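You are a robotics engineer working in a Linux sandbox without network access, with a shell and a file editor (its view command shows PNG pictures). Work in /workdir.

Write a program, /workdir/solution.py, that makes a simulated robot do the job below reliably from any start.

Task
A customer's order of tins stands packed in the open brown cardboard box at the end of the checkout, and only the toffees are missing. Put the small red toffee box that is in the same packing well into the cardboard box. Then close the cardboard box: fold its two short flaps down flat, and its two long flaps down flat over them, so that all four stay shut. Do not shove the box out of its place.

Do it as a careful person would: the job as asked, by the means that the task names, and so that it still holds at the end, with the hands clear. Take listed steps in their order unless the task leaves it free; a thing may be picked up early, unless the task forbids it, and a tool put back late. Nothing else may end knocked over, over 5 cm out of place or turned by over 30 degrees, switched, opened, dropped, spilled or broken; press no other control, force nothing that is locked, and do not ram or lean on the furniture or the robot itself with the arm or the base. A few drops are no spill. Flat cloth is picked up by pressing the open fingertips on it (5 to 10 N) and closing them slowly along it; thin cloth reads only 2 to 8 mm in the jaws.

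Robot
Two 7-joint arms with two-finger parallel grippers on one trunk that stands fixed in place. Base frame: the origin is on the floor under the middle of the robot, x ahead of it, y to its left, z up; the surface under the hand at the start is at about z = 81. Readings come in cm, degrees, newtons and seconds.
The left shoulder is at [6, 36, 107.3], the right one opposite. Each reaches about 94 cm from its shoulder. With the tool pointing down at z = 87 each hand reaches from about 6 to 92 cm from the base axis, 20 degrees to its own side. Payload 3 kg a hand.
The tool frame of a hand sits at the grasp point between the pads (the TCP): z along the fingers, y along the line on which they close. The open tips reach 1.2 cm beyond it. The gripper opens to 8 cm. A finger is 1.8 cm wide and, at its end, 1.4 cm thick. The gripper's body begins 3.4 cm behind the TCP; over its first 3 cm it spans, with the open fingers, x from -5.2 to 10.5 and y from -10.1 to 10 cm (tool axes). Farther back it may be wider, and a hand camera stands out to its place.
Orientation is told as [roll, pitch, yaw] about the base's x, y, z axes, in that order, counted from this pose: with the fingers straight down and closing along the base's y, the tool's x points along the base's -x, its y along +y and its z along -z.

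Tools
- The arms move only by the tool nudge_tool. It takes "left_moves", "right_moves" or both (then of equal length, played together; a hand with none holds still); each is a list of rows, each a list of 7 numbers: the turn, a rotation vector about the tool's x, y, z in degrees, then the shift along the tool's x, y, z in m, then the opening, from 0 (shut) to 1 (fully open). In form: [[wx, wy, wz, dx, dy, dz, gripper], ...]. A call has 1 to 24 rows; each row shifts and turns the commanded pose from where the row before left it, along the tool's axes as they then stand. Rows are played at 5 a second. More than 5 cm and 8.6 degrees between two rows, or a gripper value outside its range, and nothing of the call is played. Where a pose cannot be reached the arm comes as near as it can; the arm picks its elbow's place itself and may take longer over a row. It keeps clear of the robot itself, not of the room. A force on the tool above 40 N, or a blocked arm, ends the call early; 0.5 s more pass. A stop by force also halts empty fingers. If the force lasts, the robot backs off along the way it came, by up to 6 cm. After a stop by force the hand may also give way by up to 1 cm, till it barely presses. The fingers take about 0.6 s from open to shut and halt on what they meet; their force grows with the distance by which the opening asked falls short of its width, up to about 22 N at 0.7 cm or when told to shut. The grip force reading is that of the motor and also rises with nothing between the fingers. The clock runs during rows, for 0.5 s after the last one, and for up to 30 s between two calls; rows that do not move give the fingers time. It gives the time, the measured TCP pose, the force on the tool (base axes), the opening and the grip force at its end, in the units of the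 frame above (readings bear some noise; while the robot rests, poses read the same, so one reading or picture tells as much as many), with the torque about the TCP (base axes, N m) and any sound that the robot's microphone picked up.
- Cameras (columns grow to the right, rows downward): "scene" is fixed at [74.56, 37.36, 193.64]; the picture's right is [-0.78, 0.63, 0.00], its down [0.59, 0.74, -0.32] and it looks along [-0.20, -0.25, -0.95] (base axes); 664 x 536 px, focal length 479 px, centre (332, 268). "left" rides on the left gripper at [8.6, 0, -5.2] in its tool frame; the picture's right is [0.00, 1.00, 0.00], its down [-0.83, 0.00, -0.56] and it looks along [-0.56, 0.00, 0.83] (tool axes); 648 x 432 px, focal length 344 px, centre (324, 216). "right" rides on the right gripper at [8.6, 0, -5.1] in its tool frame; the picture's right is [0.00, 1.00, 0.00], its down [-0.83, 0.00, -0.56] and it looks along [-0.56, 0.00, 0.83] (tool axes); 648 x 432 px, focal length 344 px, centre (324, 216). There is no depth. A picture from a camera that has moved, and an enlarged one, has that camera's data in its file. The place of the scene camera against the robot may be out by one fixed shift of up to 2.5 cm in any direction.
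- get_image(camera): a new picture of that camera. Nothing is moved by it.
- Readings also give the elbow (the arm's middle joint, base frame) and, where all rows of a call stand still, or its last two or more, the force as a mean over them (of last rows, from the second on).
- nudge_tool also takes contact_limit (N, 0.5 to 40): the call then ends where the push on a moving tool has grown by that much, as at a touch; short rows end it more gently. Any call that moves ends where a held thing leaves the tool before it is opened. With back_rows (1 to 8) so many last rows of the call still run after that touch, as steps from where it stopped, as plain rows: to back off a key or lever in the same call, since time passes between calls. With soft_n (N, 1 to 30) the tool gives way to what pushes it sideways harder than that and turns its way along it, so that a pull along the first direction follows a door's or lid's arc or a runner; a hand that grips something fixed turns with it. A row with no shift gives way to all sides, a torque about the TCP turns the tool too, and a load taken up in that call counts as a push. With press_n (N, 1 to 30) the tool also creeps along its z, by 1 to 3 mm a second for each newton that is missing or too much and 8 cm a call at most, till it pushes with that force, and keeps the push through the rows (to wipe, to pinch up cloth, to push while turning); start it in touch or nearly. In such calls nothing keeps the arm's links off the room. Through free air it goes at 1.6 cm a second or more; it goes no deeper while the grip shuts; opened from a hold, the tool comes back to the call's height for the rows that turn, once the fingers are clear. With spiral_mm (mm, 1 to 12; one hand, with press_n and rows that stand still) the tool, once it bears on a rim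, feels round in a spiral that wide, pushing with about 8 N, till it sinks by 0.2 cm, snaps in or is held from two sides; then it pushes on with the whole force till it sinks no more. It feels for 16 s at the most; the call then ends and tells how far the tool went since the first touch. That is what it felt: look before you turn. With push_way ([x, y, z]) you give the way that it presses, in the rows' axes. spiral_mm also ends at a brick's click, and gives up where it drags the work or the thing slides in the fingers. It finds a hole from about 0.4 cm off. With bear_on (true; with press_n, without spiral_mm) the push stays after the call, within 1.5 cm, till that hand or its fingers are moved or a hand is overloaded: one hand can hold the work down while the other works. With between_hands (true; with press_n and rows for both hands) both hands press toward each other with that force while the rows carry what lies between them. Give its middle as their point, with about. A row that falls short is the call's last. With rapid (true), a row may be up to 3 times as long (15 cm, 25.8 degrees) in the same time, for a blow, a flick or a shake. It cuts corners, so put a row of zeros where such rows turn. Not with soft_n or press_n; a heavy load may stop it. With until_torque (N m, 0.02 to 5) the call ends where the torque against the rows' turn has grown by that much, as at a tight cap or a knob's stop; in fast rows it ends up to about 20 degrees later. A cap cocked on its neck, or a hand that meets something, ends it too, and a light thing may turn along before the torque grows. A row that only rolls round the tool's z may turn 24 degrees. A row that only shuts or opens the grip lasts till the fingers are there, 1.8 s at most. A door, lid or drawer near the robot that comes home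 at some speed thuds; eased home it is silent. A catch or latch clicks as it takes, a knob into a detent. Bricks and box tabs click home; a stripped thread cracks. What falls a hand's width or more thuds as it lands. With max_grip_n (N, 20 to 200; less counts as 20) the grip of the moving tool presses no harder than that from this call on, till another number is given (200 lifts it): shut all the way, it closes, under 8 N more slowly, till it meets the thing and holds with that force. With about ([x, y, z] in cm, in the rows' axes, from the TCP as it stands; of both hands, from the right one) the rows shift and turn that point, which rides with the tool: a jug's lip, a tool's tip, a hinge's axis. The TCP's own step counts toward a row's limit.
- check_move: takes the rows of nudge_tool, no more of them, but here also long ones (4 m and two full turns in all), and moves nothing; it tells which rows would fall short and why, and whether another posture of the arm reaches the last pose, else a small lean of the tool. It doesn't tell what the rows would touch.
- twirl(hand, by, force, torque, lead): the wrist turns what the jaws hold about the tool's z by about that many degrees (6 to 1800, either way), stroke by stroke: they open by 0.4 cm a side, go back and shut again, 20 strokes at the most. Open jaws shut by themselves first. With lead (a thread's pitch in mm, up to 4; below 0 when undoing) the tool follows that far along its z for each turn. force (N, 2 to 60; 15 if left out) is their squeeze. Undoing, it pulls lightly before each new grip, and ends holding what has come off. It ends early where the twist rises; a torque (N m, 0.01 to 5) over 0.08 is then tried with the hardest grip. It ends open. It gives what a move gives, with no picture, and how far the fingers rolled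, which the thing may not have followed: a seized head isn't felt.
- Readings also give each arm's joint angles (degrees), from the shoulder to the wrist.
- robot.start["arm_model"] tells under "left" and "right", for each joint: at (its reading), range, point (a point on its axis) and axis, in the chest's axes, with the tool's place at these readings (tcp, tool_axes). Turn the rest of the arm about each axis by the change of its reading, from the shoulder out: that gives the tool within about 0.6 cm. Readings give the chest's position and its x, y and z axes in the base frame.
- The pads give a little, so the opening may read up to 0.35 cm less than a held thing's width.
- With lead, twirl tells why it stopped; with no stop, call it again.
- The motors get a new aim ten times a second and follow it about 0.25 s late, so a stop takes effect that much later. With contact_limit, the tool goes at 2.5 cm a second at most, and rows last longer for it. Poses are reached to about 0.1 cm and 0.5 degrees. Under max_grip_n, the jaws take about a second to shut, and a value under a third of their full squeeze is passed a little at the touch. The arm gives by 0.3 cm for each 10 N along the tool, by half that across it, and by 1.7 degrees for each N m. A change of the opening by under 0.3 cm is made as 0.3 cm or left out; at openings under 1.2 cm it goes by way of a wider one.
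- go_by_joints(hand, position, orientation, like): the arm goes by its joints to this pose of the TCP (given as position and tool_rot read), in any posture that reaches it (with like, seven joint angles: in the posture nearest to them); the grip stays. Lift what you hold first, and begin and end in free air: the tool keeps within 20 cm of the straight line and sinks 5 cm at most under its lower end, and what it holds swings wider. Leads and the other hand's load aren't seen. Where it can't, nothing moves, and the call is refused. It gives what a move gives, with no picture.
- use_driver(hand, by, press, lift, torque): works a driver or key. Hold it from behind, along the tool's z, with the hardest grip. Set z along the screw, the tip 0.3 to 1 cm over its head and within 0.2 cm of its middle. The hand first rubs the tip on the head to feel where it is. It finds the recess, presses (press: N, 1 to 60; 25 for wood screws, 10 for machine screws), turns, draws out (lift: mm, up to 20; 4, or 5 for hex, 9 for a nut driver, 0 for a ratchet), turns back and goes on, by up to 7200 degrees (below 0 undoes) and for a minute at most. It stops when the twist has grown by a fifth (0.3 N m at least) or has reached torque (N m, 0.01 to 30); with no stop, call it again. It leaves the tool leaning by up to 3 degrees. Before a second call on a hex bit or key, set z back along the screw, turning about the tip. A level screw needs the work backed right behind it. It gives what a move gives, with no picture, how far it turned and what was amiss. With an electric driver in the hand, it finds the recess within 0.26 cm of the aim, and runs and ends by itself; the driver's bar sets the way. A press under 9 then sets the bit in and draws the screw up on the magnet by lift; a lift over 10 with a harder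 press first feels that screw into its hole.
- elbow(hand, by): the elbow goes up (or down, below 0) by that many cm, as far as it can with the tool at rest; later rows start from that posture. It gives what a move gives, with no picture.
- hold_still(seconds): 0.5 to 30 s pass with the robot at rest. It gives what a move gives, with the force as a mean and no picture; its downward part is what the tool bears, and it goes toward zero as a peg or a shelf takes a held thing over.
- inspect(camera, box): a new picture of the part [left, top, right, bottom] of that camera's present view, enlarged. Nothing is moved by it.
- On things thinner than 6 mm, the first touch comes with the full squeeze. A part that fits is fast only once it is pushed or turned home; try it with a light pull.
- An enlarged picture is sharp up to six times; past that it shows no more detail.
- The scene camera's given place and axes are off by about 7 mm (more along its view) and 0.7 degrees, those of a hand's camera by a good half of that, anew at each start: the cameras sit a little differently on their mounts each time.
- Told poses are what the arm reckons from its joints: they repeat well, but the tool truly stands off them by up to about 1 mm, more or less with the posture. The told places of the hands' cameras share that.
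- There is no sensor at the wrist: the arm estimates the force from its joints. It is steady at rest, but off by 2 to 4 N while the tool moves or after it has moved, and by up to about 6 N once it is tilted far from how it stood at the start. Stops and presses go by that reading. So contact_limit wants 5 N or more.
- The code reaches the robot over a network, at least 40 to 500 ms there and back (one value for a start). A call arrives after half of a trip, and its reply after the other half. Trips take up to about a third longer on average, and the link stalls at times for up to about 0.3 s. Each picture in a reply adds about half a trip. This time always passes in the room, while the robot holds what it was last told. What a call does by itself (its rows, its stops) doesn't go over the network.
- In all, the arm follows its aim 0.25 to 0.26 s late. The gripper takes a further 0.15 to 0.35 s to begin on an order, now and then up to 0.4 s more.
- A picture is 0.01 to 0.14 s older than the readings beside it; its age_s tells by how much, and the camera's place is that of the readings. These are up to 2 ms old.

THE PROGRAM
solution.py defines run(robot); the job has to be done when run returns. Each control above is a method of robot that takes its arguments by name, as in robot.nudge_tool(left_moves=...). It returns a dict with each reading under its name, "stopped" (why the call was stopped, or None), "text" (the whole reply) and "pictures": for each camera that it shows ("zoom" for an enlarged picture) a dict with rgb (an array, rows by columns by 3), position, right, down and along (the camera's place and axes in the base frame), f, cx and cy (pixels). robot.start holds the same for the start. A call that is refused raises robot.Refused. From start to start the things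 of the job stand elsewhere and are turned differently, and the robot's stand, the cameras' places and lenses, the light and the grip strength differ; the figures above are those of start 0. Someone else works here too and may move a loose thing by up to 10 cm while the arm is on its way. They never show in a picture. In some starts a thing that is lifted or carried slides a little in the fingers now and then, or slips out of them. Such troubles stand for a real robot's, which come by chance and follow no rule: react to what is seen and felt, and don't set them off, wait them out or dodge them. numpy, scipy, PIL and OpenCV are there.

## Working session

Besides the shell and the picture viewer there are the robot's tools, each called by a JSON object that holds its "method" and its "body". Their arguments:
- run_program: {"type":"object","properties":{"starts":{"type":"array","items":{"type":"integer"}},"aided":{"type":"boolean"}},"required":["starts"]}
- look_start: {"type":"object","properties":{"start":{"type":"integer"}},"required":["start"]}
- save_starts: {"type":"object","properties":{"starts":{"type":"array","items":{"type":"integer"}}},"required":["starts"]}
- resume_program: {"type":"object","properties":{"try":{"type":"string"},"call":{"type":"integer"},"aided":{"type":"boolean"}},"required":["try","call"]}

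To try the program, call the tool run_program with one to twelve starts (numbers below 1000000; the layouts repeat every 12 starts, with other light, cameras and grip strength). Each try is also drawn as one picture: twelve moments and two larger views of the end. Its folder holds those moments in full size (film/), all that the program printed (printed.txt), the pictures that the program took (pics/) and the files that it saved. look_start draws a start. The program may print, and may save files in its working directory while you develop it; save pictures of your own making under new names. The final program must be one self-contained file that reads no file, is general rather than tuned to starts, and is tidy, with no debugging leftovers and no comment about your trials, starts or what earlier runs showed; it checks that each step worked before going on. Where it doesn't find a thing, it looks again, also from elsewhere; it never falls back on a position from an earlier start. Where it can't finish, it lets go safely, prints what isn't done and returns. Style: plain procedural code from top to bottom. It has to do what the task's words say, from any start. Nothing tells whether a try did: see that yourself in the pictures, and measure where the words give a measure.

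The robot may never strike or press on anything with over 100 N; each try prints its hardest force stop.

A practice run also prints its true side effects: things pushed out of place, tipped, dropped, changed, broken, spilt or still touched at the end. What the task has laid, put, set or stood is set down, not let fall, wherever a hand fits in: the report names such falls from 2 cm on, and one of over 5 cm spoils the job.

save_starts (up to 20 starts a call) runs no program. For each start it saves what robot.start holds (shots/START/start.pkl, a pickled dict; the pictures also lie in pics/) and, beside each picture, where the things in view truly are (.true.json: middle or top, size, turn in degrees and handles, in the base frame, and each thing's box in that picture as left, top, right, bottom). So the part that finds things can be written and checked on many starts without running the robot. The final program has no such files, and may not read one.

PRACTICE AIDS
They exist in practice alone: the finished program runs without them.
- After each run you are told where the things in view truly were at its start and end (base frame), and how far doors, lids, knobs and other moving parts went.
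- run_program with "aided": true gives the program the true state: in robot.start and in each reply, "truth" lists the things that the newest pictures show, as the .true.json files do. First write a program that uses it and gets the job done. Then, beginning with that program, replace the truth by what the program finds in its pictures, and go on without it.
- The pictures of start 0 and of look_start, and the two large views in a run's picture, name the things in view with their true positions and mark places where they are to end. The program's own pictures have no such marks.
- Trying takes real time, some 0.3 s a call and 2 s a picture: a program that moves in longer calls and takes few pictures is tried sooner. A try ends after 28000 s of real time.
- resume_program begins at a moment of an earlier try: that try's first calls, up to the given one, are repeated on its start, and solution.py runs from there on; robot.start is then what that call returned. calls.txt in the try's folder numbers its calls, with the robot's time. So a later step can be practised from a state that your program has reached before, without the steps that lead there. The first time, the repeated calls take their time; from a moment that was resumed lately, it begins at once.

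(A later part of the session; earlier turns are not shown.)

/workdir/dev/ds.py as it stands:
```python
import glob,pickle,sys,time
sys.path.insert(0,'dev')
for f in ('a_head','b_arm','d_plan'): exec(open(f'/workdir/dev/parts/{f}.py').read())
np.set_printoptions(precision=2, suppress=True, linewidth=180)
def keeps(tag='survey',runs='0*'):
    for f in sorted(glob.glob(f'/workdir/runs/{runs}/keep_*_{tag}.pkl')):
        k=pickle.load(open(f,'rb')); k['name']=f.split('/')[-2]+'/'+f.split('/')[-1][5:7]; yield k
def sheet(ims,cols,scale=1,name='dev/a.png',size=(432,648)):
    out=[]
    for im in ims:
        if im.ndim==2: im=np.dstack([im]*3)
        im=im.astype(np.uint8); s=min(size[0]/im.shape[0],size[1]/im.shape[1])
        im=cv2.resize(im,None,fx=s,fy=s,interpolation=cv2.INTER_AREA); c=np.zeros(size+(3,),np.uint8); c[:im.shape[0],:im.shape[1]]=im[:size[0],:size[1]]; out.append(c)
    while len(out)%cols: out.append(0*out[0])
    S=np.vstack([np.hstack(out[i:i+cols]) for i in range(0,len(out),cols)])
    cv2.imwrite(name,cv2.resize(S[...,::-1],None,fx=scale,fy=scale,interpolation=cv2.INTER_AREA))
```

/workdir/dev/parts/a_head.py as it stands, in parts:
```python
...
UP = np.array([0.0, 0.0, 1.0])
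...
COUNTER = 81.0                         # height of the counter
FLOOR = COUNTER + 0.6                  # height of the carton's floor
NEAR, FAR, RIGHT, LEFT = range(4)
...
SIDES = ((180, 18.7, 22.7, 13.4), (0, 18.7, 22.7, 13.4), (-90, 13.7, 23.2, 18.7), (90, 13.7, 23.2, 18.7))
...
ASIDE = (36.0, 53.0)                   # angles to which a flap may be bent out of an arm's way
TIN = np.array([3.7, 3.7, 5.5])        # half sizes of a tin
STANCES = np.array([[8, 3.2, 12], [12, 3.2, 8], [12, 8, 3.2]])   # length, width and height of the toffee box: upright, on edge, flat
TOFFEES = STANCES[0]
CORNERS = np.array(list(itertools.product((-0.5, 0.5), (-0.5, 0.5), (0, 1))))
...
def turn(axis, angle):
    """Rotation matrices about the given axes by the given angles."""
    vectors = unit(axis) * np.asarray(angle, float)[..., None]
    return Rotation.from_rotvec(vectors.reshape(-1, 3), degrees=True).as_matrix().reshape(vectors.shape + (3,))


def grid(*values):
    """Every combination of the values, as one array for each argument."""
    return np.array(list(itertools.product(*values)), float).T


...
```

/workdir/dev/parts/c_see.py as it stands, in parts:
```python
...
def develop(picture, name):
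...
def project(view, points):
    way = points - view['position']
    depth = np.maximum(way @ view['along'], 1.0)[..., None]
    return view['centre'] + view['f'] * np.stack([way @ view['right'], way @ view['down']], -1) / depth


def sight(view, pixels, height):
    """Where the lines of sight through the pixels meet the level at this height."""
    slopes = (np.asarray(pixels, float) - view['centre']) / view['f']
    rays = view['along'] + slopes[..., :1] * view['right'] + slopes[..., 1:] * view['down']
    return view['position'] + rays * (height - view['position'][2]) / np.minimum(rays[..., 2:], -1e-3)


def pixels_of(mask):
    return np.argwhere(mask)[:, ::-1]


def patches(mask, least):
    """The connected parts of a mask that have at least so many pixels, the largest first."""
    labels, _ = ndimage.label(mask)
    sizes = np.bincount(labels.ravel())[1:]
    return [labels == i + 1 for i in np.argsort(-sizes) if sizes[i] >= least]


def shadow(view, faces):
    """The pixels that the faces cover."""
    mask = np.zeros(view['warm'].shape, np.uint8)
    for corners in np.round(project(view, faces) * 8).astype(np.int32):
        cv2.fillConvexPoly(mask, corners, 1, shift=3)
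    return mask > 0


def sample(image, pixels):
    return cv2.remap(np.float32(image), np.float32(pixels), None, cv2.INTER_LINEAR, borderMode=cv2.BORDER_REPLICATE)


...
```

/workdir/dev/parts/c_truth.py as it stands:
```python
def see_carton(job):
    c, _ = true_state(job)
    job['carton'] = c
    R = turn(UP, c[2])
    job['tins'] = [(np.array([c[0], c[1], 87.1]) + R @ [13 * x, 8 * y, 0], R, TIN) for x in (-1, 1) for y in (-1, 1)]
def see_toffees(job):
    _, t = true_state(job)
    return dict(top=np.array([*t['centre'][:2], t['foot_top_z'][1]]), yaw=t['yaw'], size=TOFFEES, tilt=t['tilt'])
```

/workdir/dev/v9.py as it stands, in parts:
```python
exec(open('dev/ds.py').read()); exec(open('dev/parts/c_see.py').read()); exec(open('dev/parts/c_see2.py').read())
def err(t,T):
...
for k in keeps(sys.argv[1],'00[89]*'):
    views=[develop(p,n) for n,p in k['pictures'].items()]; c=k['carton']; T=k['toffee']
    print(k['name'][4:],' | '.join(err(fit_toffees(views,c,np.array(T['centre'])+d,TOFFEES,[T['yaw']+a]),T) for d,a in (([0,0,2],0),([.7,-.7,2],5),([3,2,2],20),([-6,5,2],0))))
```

View /workdir/dev/a.png

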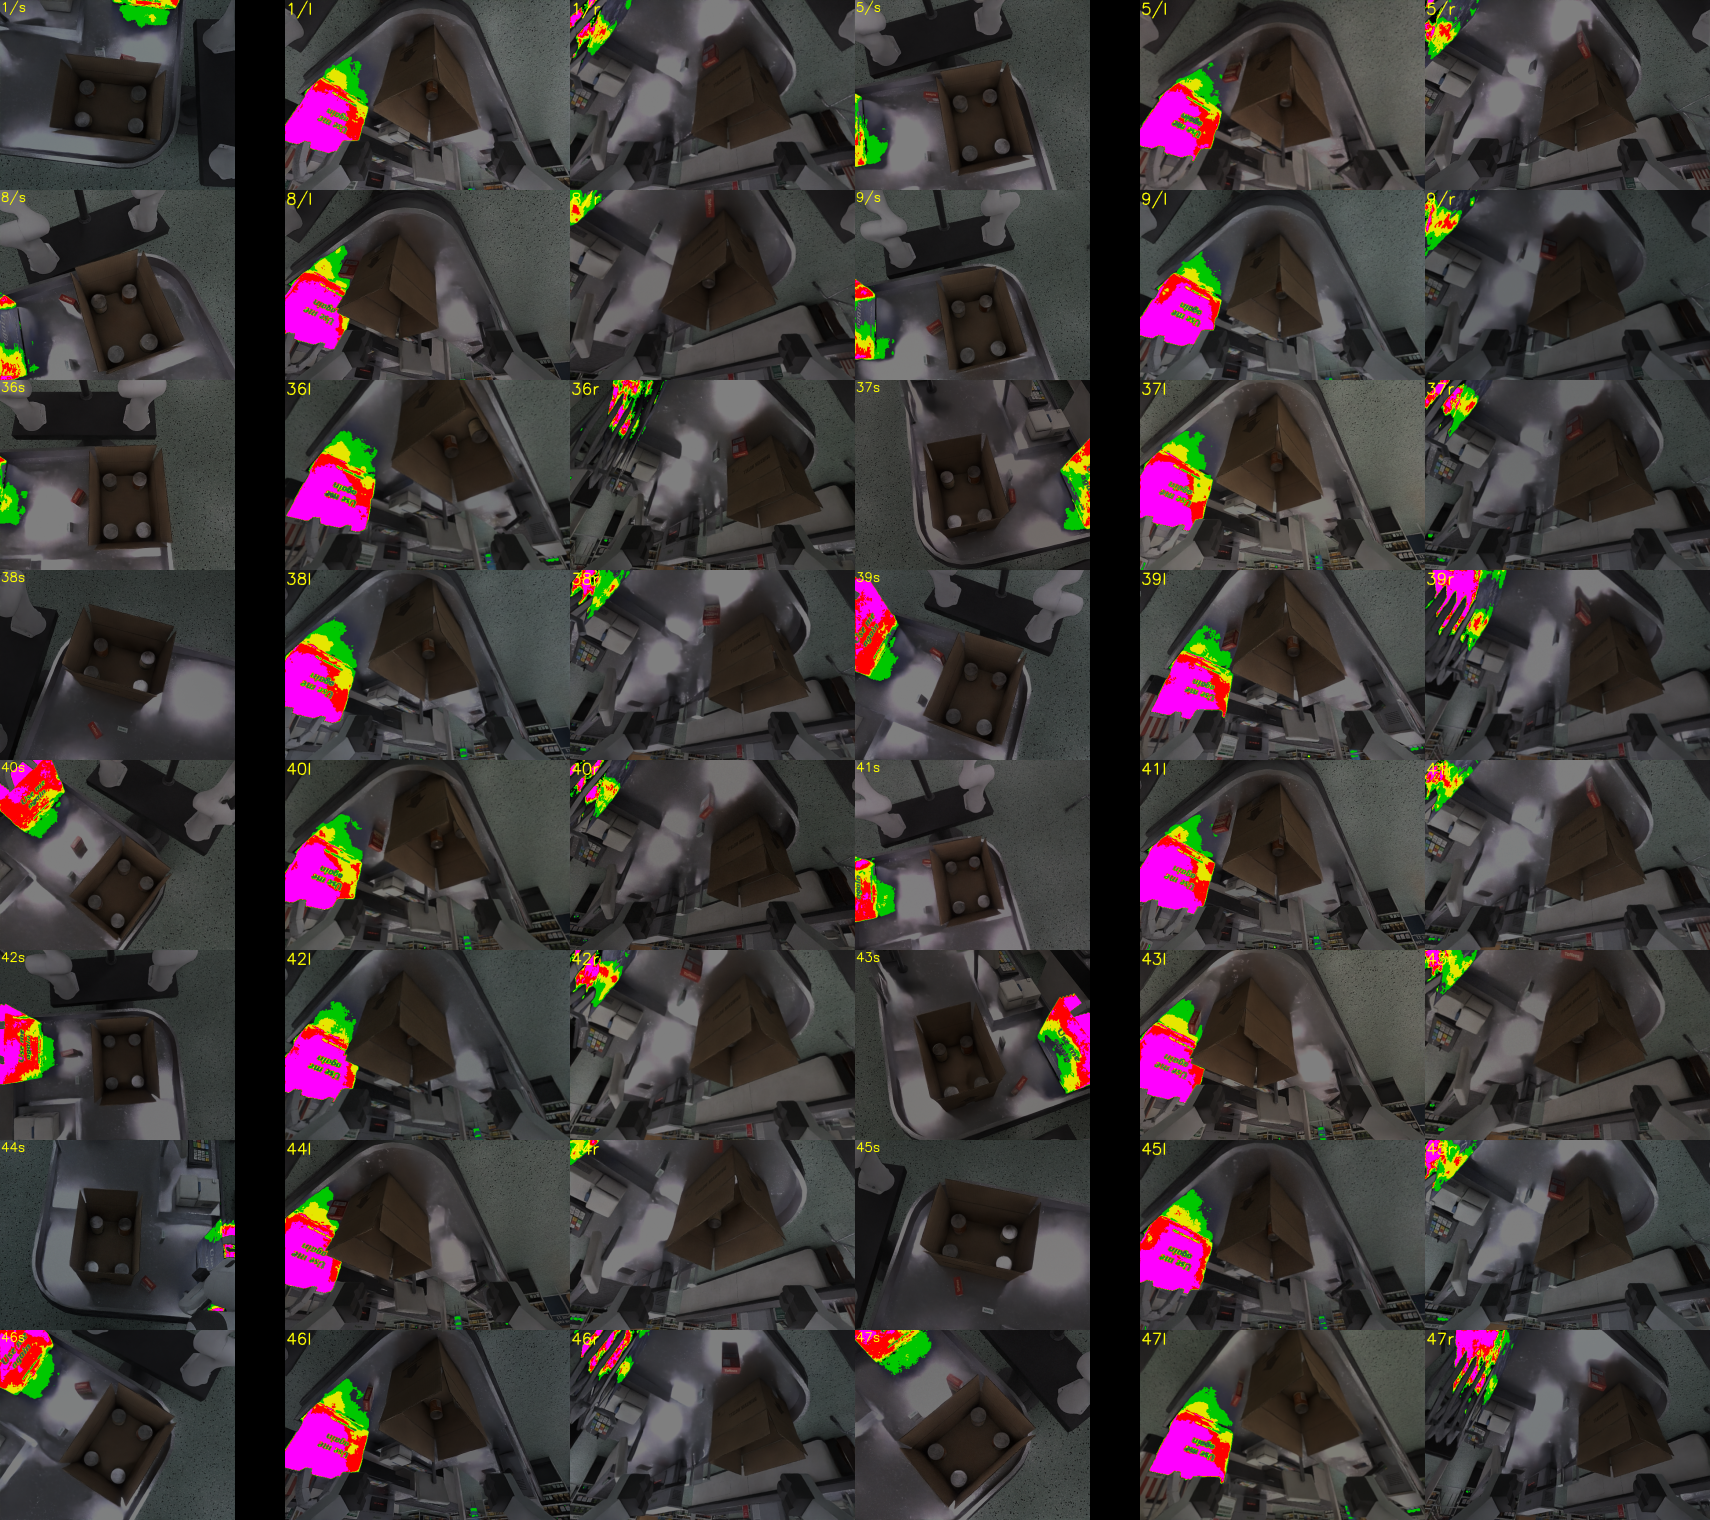

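```bash
cd /workdir; cat > dev/parts/c_see3.py <<'EOF'


def find_bags(views, carton):
    """A block for the rack of blue carrier bags, which begins where a plumb line shows blue from foot to head."""
    x, y = grid(range(20, 110, 2), range(-90, 90, 2))
    foot, found = np.column_stack([x, y, 0 * x + COUNTER]), np.zeros(len(x), bool)
    for view in views:
        blue = np.pad(ndimage.binary_fill_holes(view['blue'] > 0.45)[1:-1, 1:-1], 1)
        found |= sample(blue, project(view, foot[:, None] + np.linspace(0, 35, 8)[:, None] * UP)).mean(1) > 0.9
    if found.sum() < 10:
        return []
    middle = foot[found].mean(0)
    along = np.linalg.svd(foot[found] - middle, full_matrices=False)[2][0]
    behind = np.cross(along, UP) * np.sign(np.cross(along, UP)[:2] @ (middle[:2] - carton[:2]))
    return [(middle + BAGS[1] * behind + BAGS[2] * UP, np.column_stack([along, behind, UP]), BAGS)]


def find_tins(view, carton):
    """Blocks for whatever is not card in a view from above into the carton."""
    inside = (CORNERS[[0, 2, 6, 4]] * [2 * SIDES[FAR][1] - 2, 2 * SIDES[LEFT][1] - 2, 0]) @ turn(UP, carton[2]).T
    lids = shadow(view, [np.r_[carton[:2], FLOOR + TIN] + inside]) & (view['warm'] < 0.15)
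    blocks = []
    for patch in patches(ndimage.binary_opening(lids, iterations=3), 300):
        points = sight(view, pixels_of(patch), FLOOR + TIN) @ turn(UP, carton[2])
        low, high = points.min(0) - TIN * UP, points.max(0)
        blocks.append((turn(UP, carton[2]) @ (low + high) / 2, turn(UP, carton[2]), (high - low) / 2))
    return blocks
EOF
python - <<'EOF'
s=open('/workdir/dev/parts/a_head.py').read()
s=s.replace("TIN = np.array([3.7, 3.7, 5.5])        # half sizes of a tin\n","TIN = 11.0                             # height of a tin\nBAGS = np.array([25.0, 15.0, 28.0])    # half sizes of the rack of carrier bags, handles and all\n")
open('/workdir/dev/parts/a_head.py','w').write(s)
s=open('/workdir/dev/parts/c_truth.py').read()
s=s.replace("R, TIN)","R, np.array([3.7,3.7,5.5]))")
open('/workdir/dev/parts/c_truth.py','w').write(s)
EOF
cat > dev/v10.py <<'EOF'
exec(open('dev/ds.py').read())
for f in ('c_see','c_see2','c_see3'): exec(open(f'dev/parts/{f}.py').read())
ims=[]
for k in keeps('survey','00[89]*'):
    if not k['name'].endswith('/01'): continue
    views=[develop(p,n) for n,p in k['pictures'].items()]
    B=find_bags(views,k['carton'])
    if not B: print(k['name'],'none'); continue
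    m,A,h=B[0]; f=m-A[:,1]*h[1]
    print(k['name'],f,A[:,1],'toffee dist %.1f'%((f-k['toffee']['centre'])@A[:,1]))
    for (n,p),v in list(zip(k['pictures'].items(),views))[:2]:
        im=p['rgb'].copy()
        q=np.array([f+s*h[0]*A[:,0]+UP*z for s,z in ((-1,-28),(1,-28),(1,10),(-1,10))])
        cv2.polylines(im,[np.int32(project(v,q))],True,(255,255,0),2)
        cv2.putText(im,k['name'][9:11]+n[0],(2,32),0,1.2,(255,255,0),2)
        ims.append(im)
sheet(ims,6,size=(210,315))
EOF
python dev/v10.py
```

```text
008_start1/01 [ 45.26 -54.88 109.  ] [-0.77 -0.64  0.  ] toffee dist 36.0
008_start5/01 [ 50.3  -63.22 109.  ] [-0.65 -0.76  0.  ] toffee dist 36.5
008_start8/01 [ 43.97 -62.85 109.  ] [-0.85 -0.52  0.  ] toffee dist 15.9
008_start9/01 [ 49.55 -62.32 109.  ] [-0.7  -0.71  0.  ] toffee dist 40.6
009_start36/01 [ 56.4  -51.93 109.  ] [-0.34 -0.94  0.  ] toffee dist 52.6
009_start37/01 [ 49.85 -58.92 109.  ] [-0.65 -0.76  0.  ] toffee dist 39.1
009_start38/01 [ 52.16 -61.42 109.  ] [-0.64 -0.77  0.  ] toffee dist 37.4
009_start39/01 [ 53.23 -54.74 109.  ] [-0.97 -0.23  0.  ] toffee dist 10.3
009_start40/01 [ 51.27 -58.11 109.  ] [-0.52 -0.86  0.  ] toffee dist 37.6
009_start41/01 [ 52.39 -61.83 109.  ] [-0.6 -0.8  0. ] toffee dist 36.3
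009_start42/01 [ 49.43 -59.86 109.  ] [-0.85 -0.53  0.  ] toffee dist 19.6
009_start43/01 [ 47.04 -59.66 109.  ] [-0.88 -0.48  0.  ] toffee dist 10.6
009_start44/01 [ 45.25 -62.95 109.  ] [-0.93 -0.36  0.  ] toffee dist 9.4
009_start45/01 [ 51.8  -60.64 109.  ] [-0.73 -0.69  0.  ] toffee dist 37.2
009_start46/01 [ 49.3  -53.69 109.  ] [-0.75 -0.66  0.  ] toffee dist 25.8
009_start47/01 [ 56.44 -54.   109.  ] [-0.42 -0.91  0.  ] toffee dist 41.5
```

View /workdir/dev/a.png

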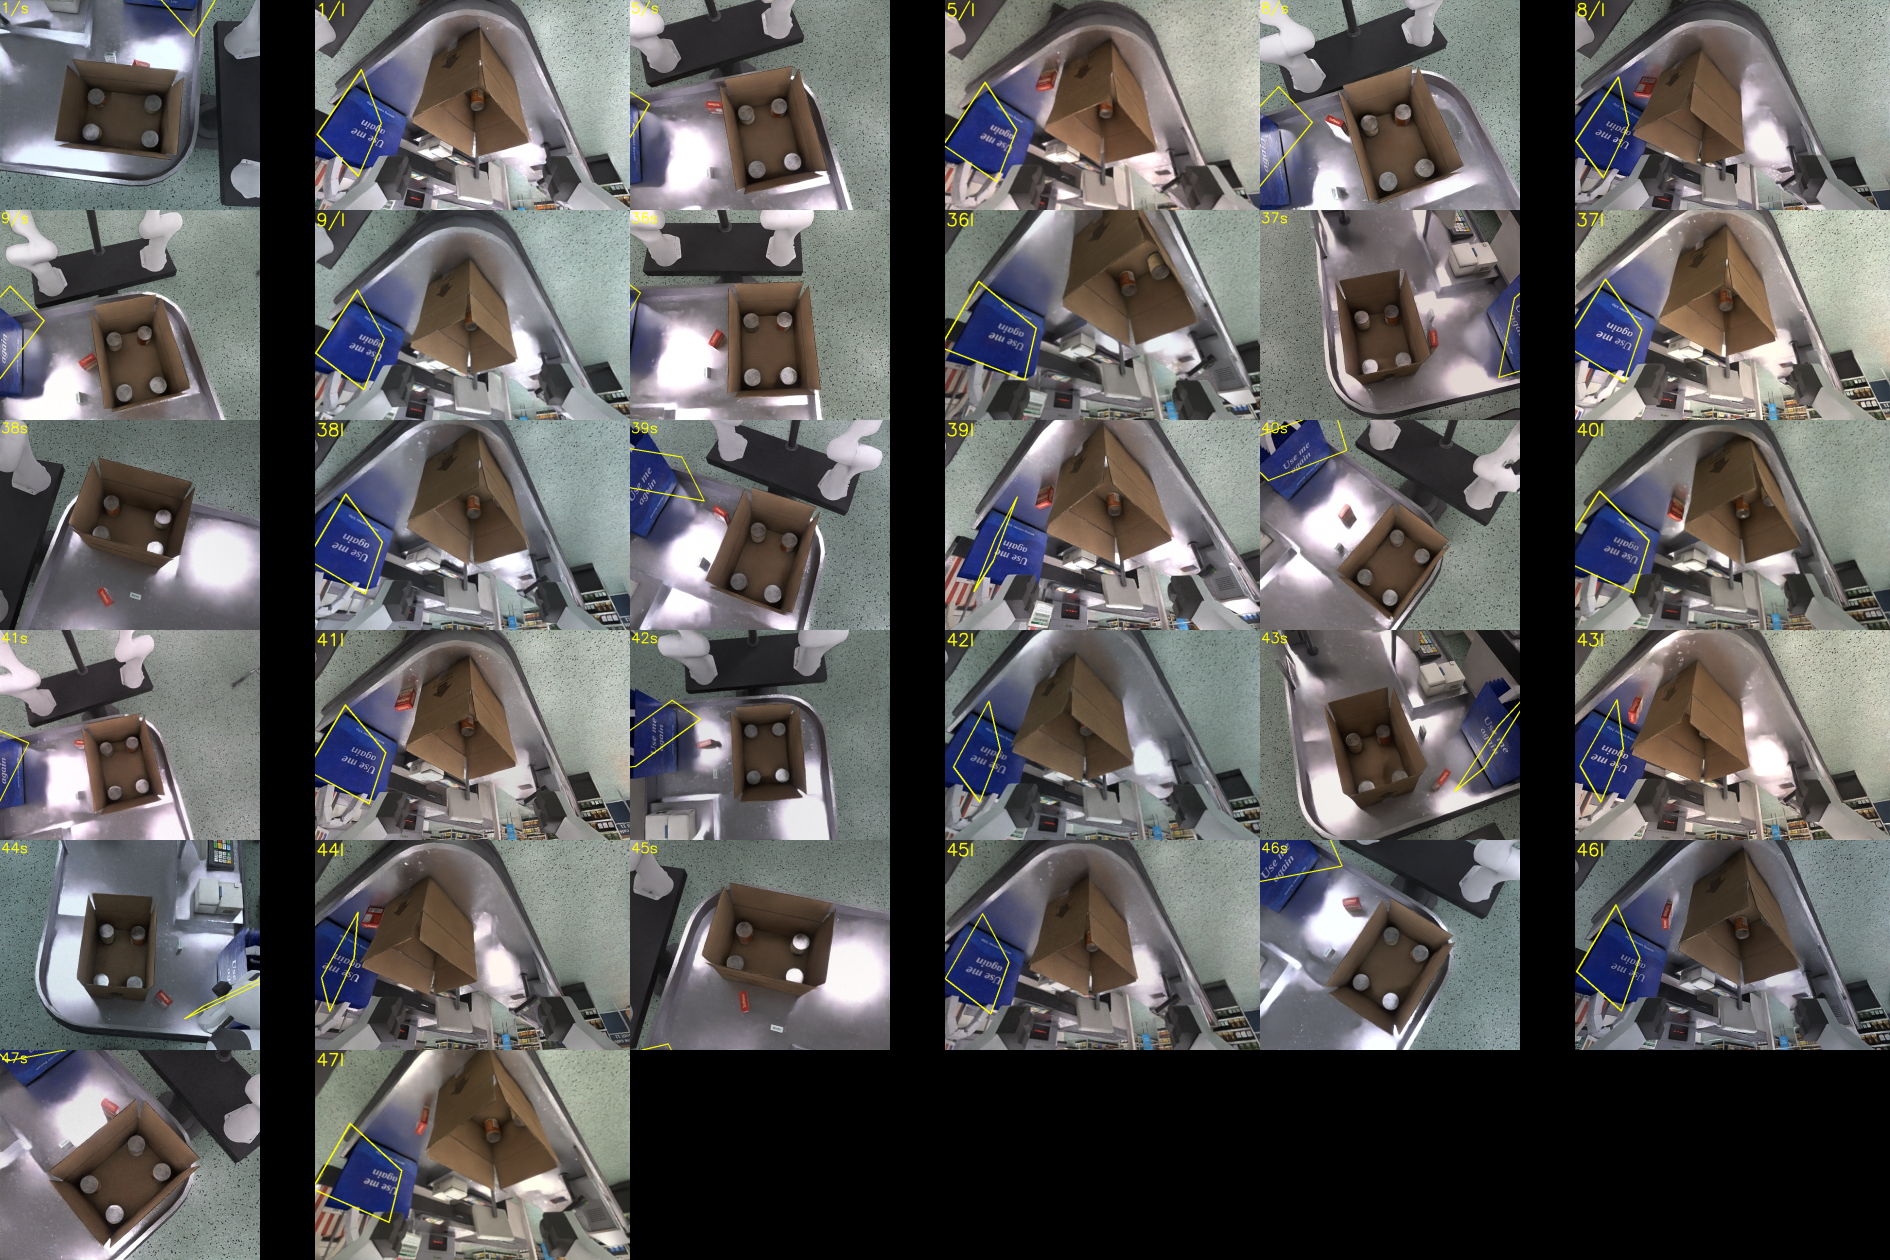

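```bash
cd /workdir; cat > dev/v11.py <<'EOF'
exec(open('dev/ds.py').read())
for f in ('c_see','c_see2','c_see3'): exec(open(f'dev/parts/{f}.py').read())
ims=[]
for k in keeps('survey','00[89]*'):
    if not k['name'].endswith('/01'): continue
    views=[develop(p,n) for n,p in k['pictures'].items()]
    x, y = grid(np.arange(20, 110,0.5), np.arange(-90, 10,0.5)); foot=np.column_stack([x, y, 0 * x + COUNTER])
    v=views[0]; px=project(v,foot).reshape(180,200,2)
    im=cv2.remap(k['pictures']['scene']['rgb'],np.float32(px),None,cv2.INTER_LINEAR)
    for j,view in enumerate(views):
        blue = np.pad(ndimage.binary_fill_holes(view['blue'] > 0.45)[1:-1, 1:-1], 1)
        found= sample(blue, project(view, foot.reshape(180,200,1,3) + np.linspace(0, 37, 8)[:, None] * UP).reshape(180,-1,2)).reshape(180,200,8).mean(-1) > 0.9
        cs,_=cv2.findContours(np.uint8(found),cv2.RETR_LIST,cv2.CHAIN_APPROX_NONE)
        cv2.polylines(im,cs,True,[(255,0,0),(255,255,0),(0,255,0)][j],1)
    cv2.putText(im,k['name'][9:11],(2,12),0,0.5,(255,255,0),1)
    ims.append(im)
sheet(ims,6,size=(288,320))
EOF
python dev/v11.py
```

```text
(no output)
```

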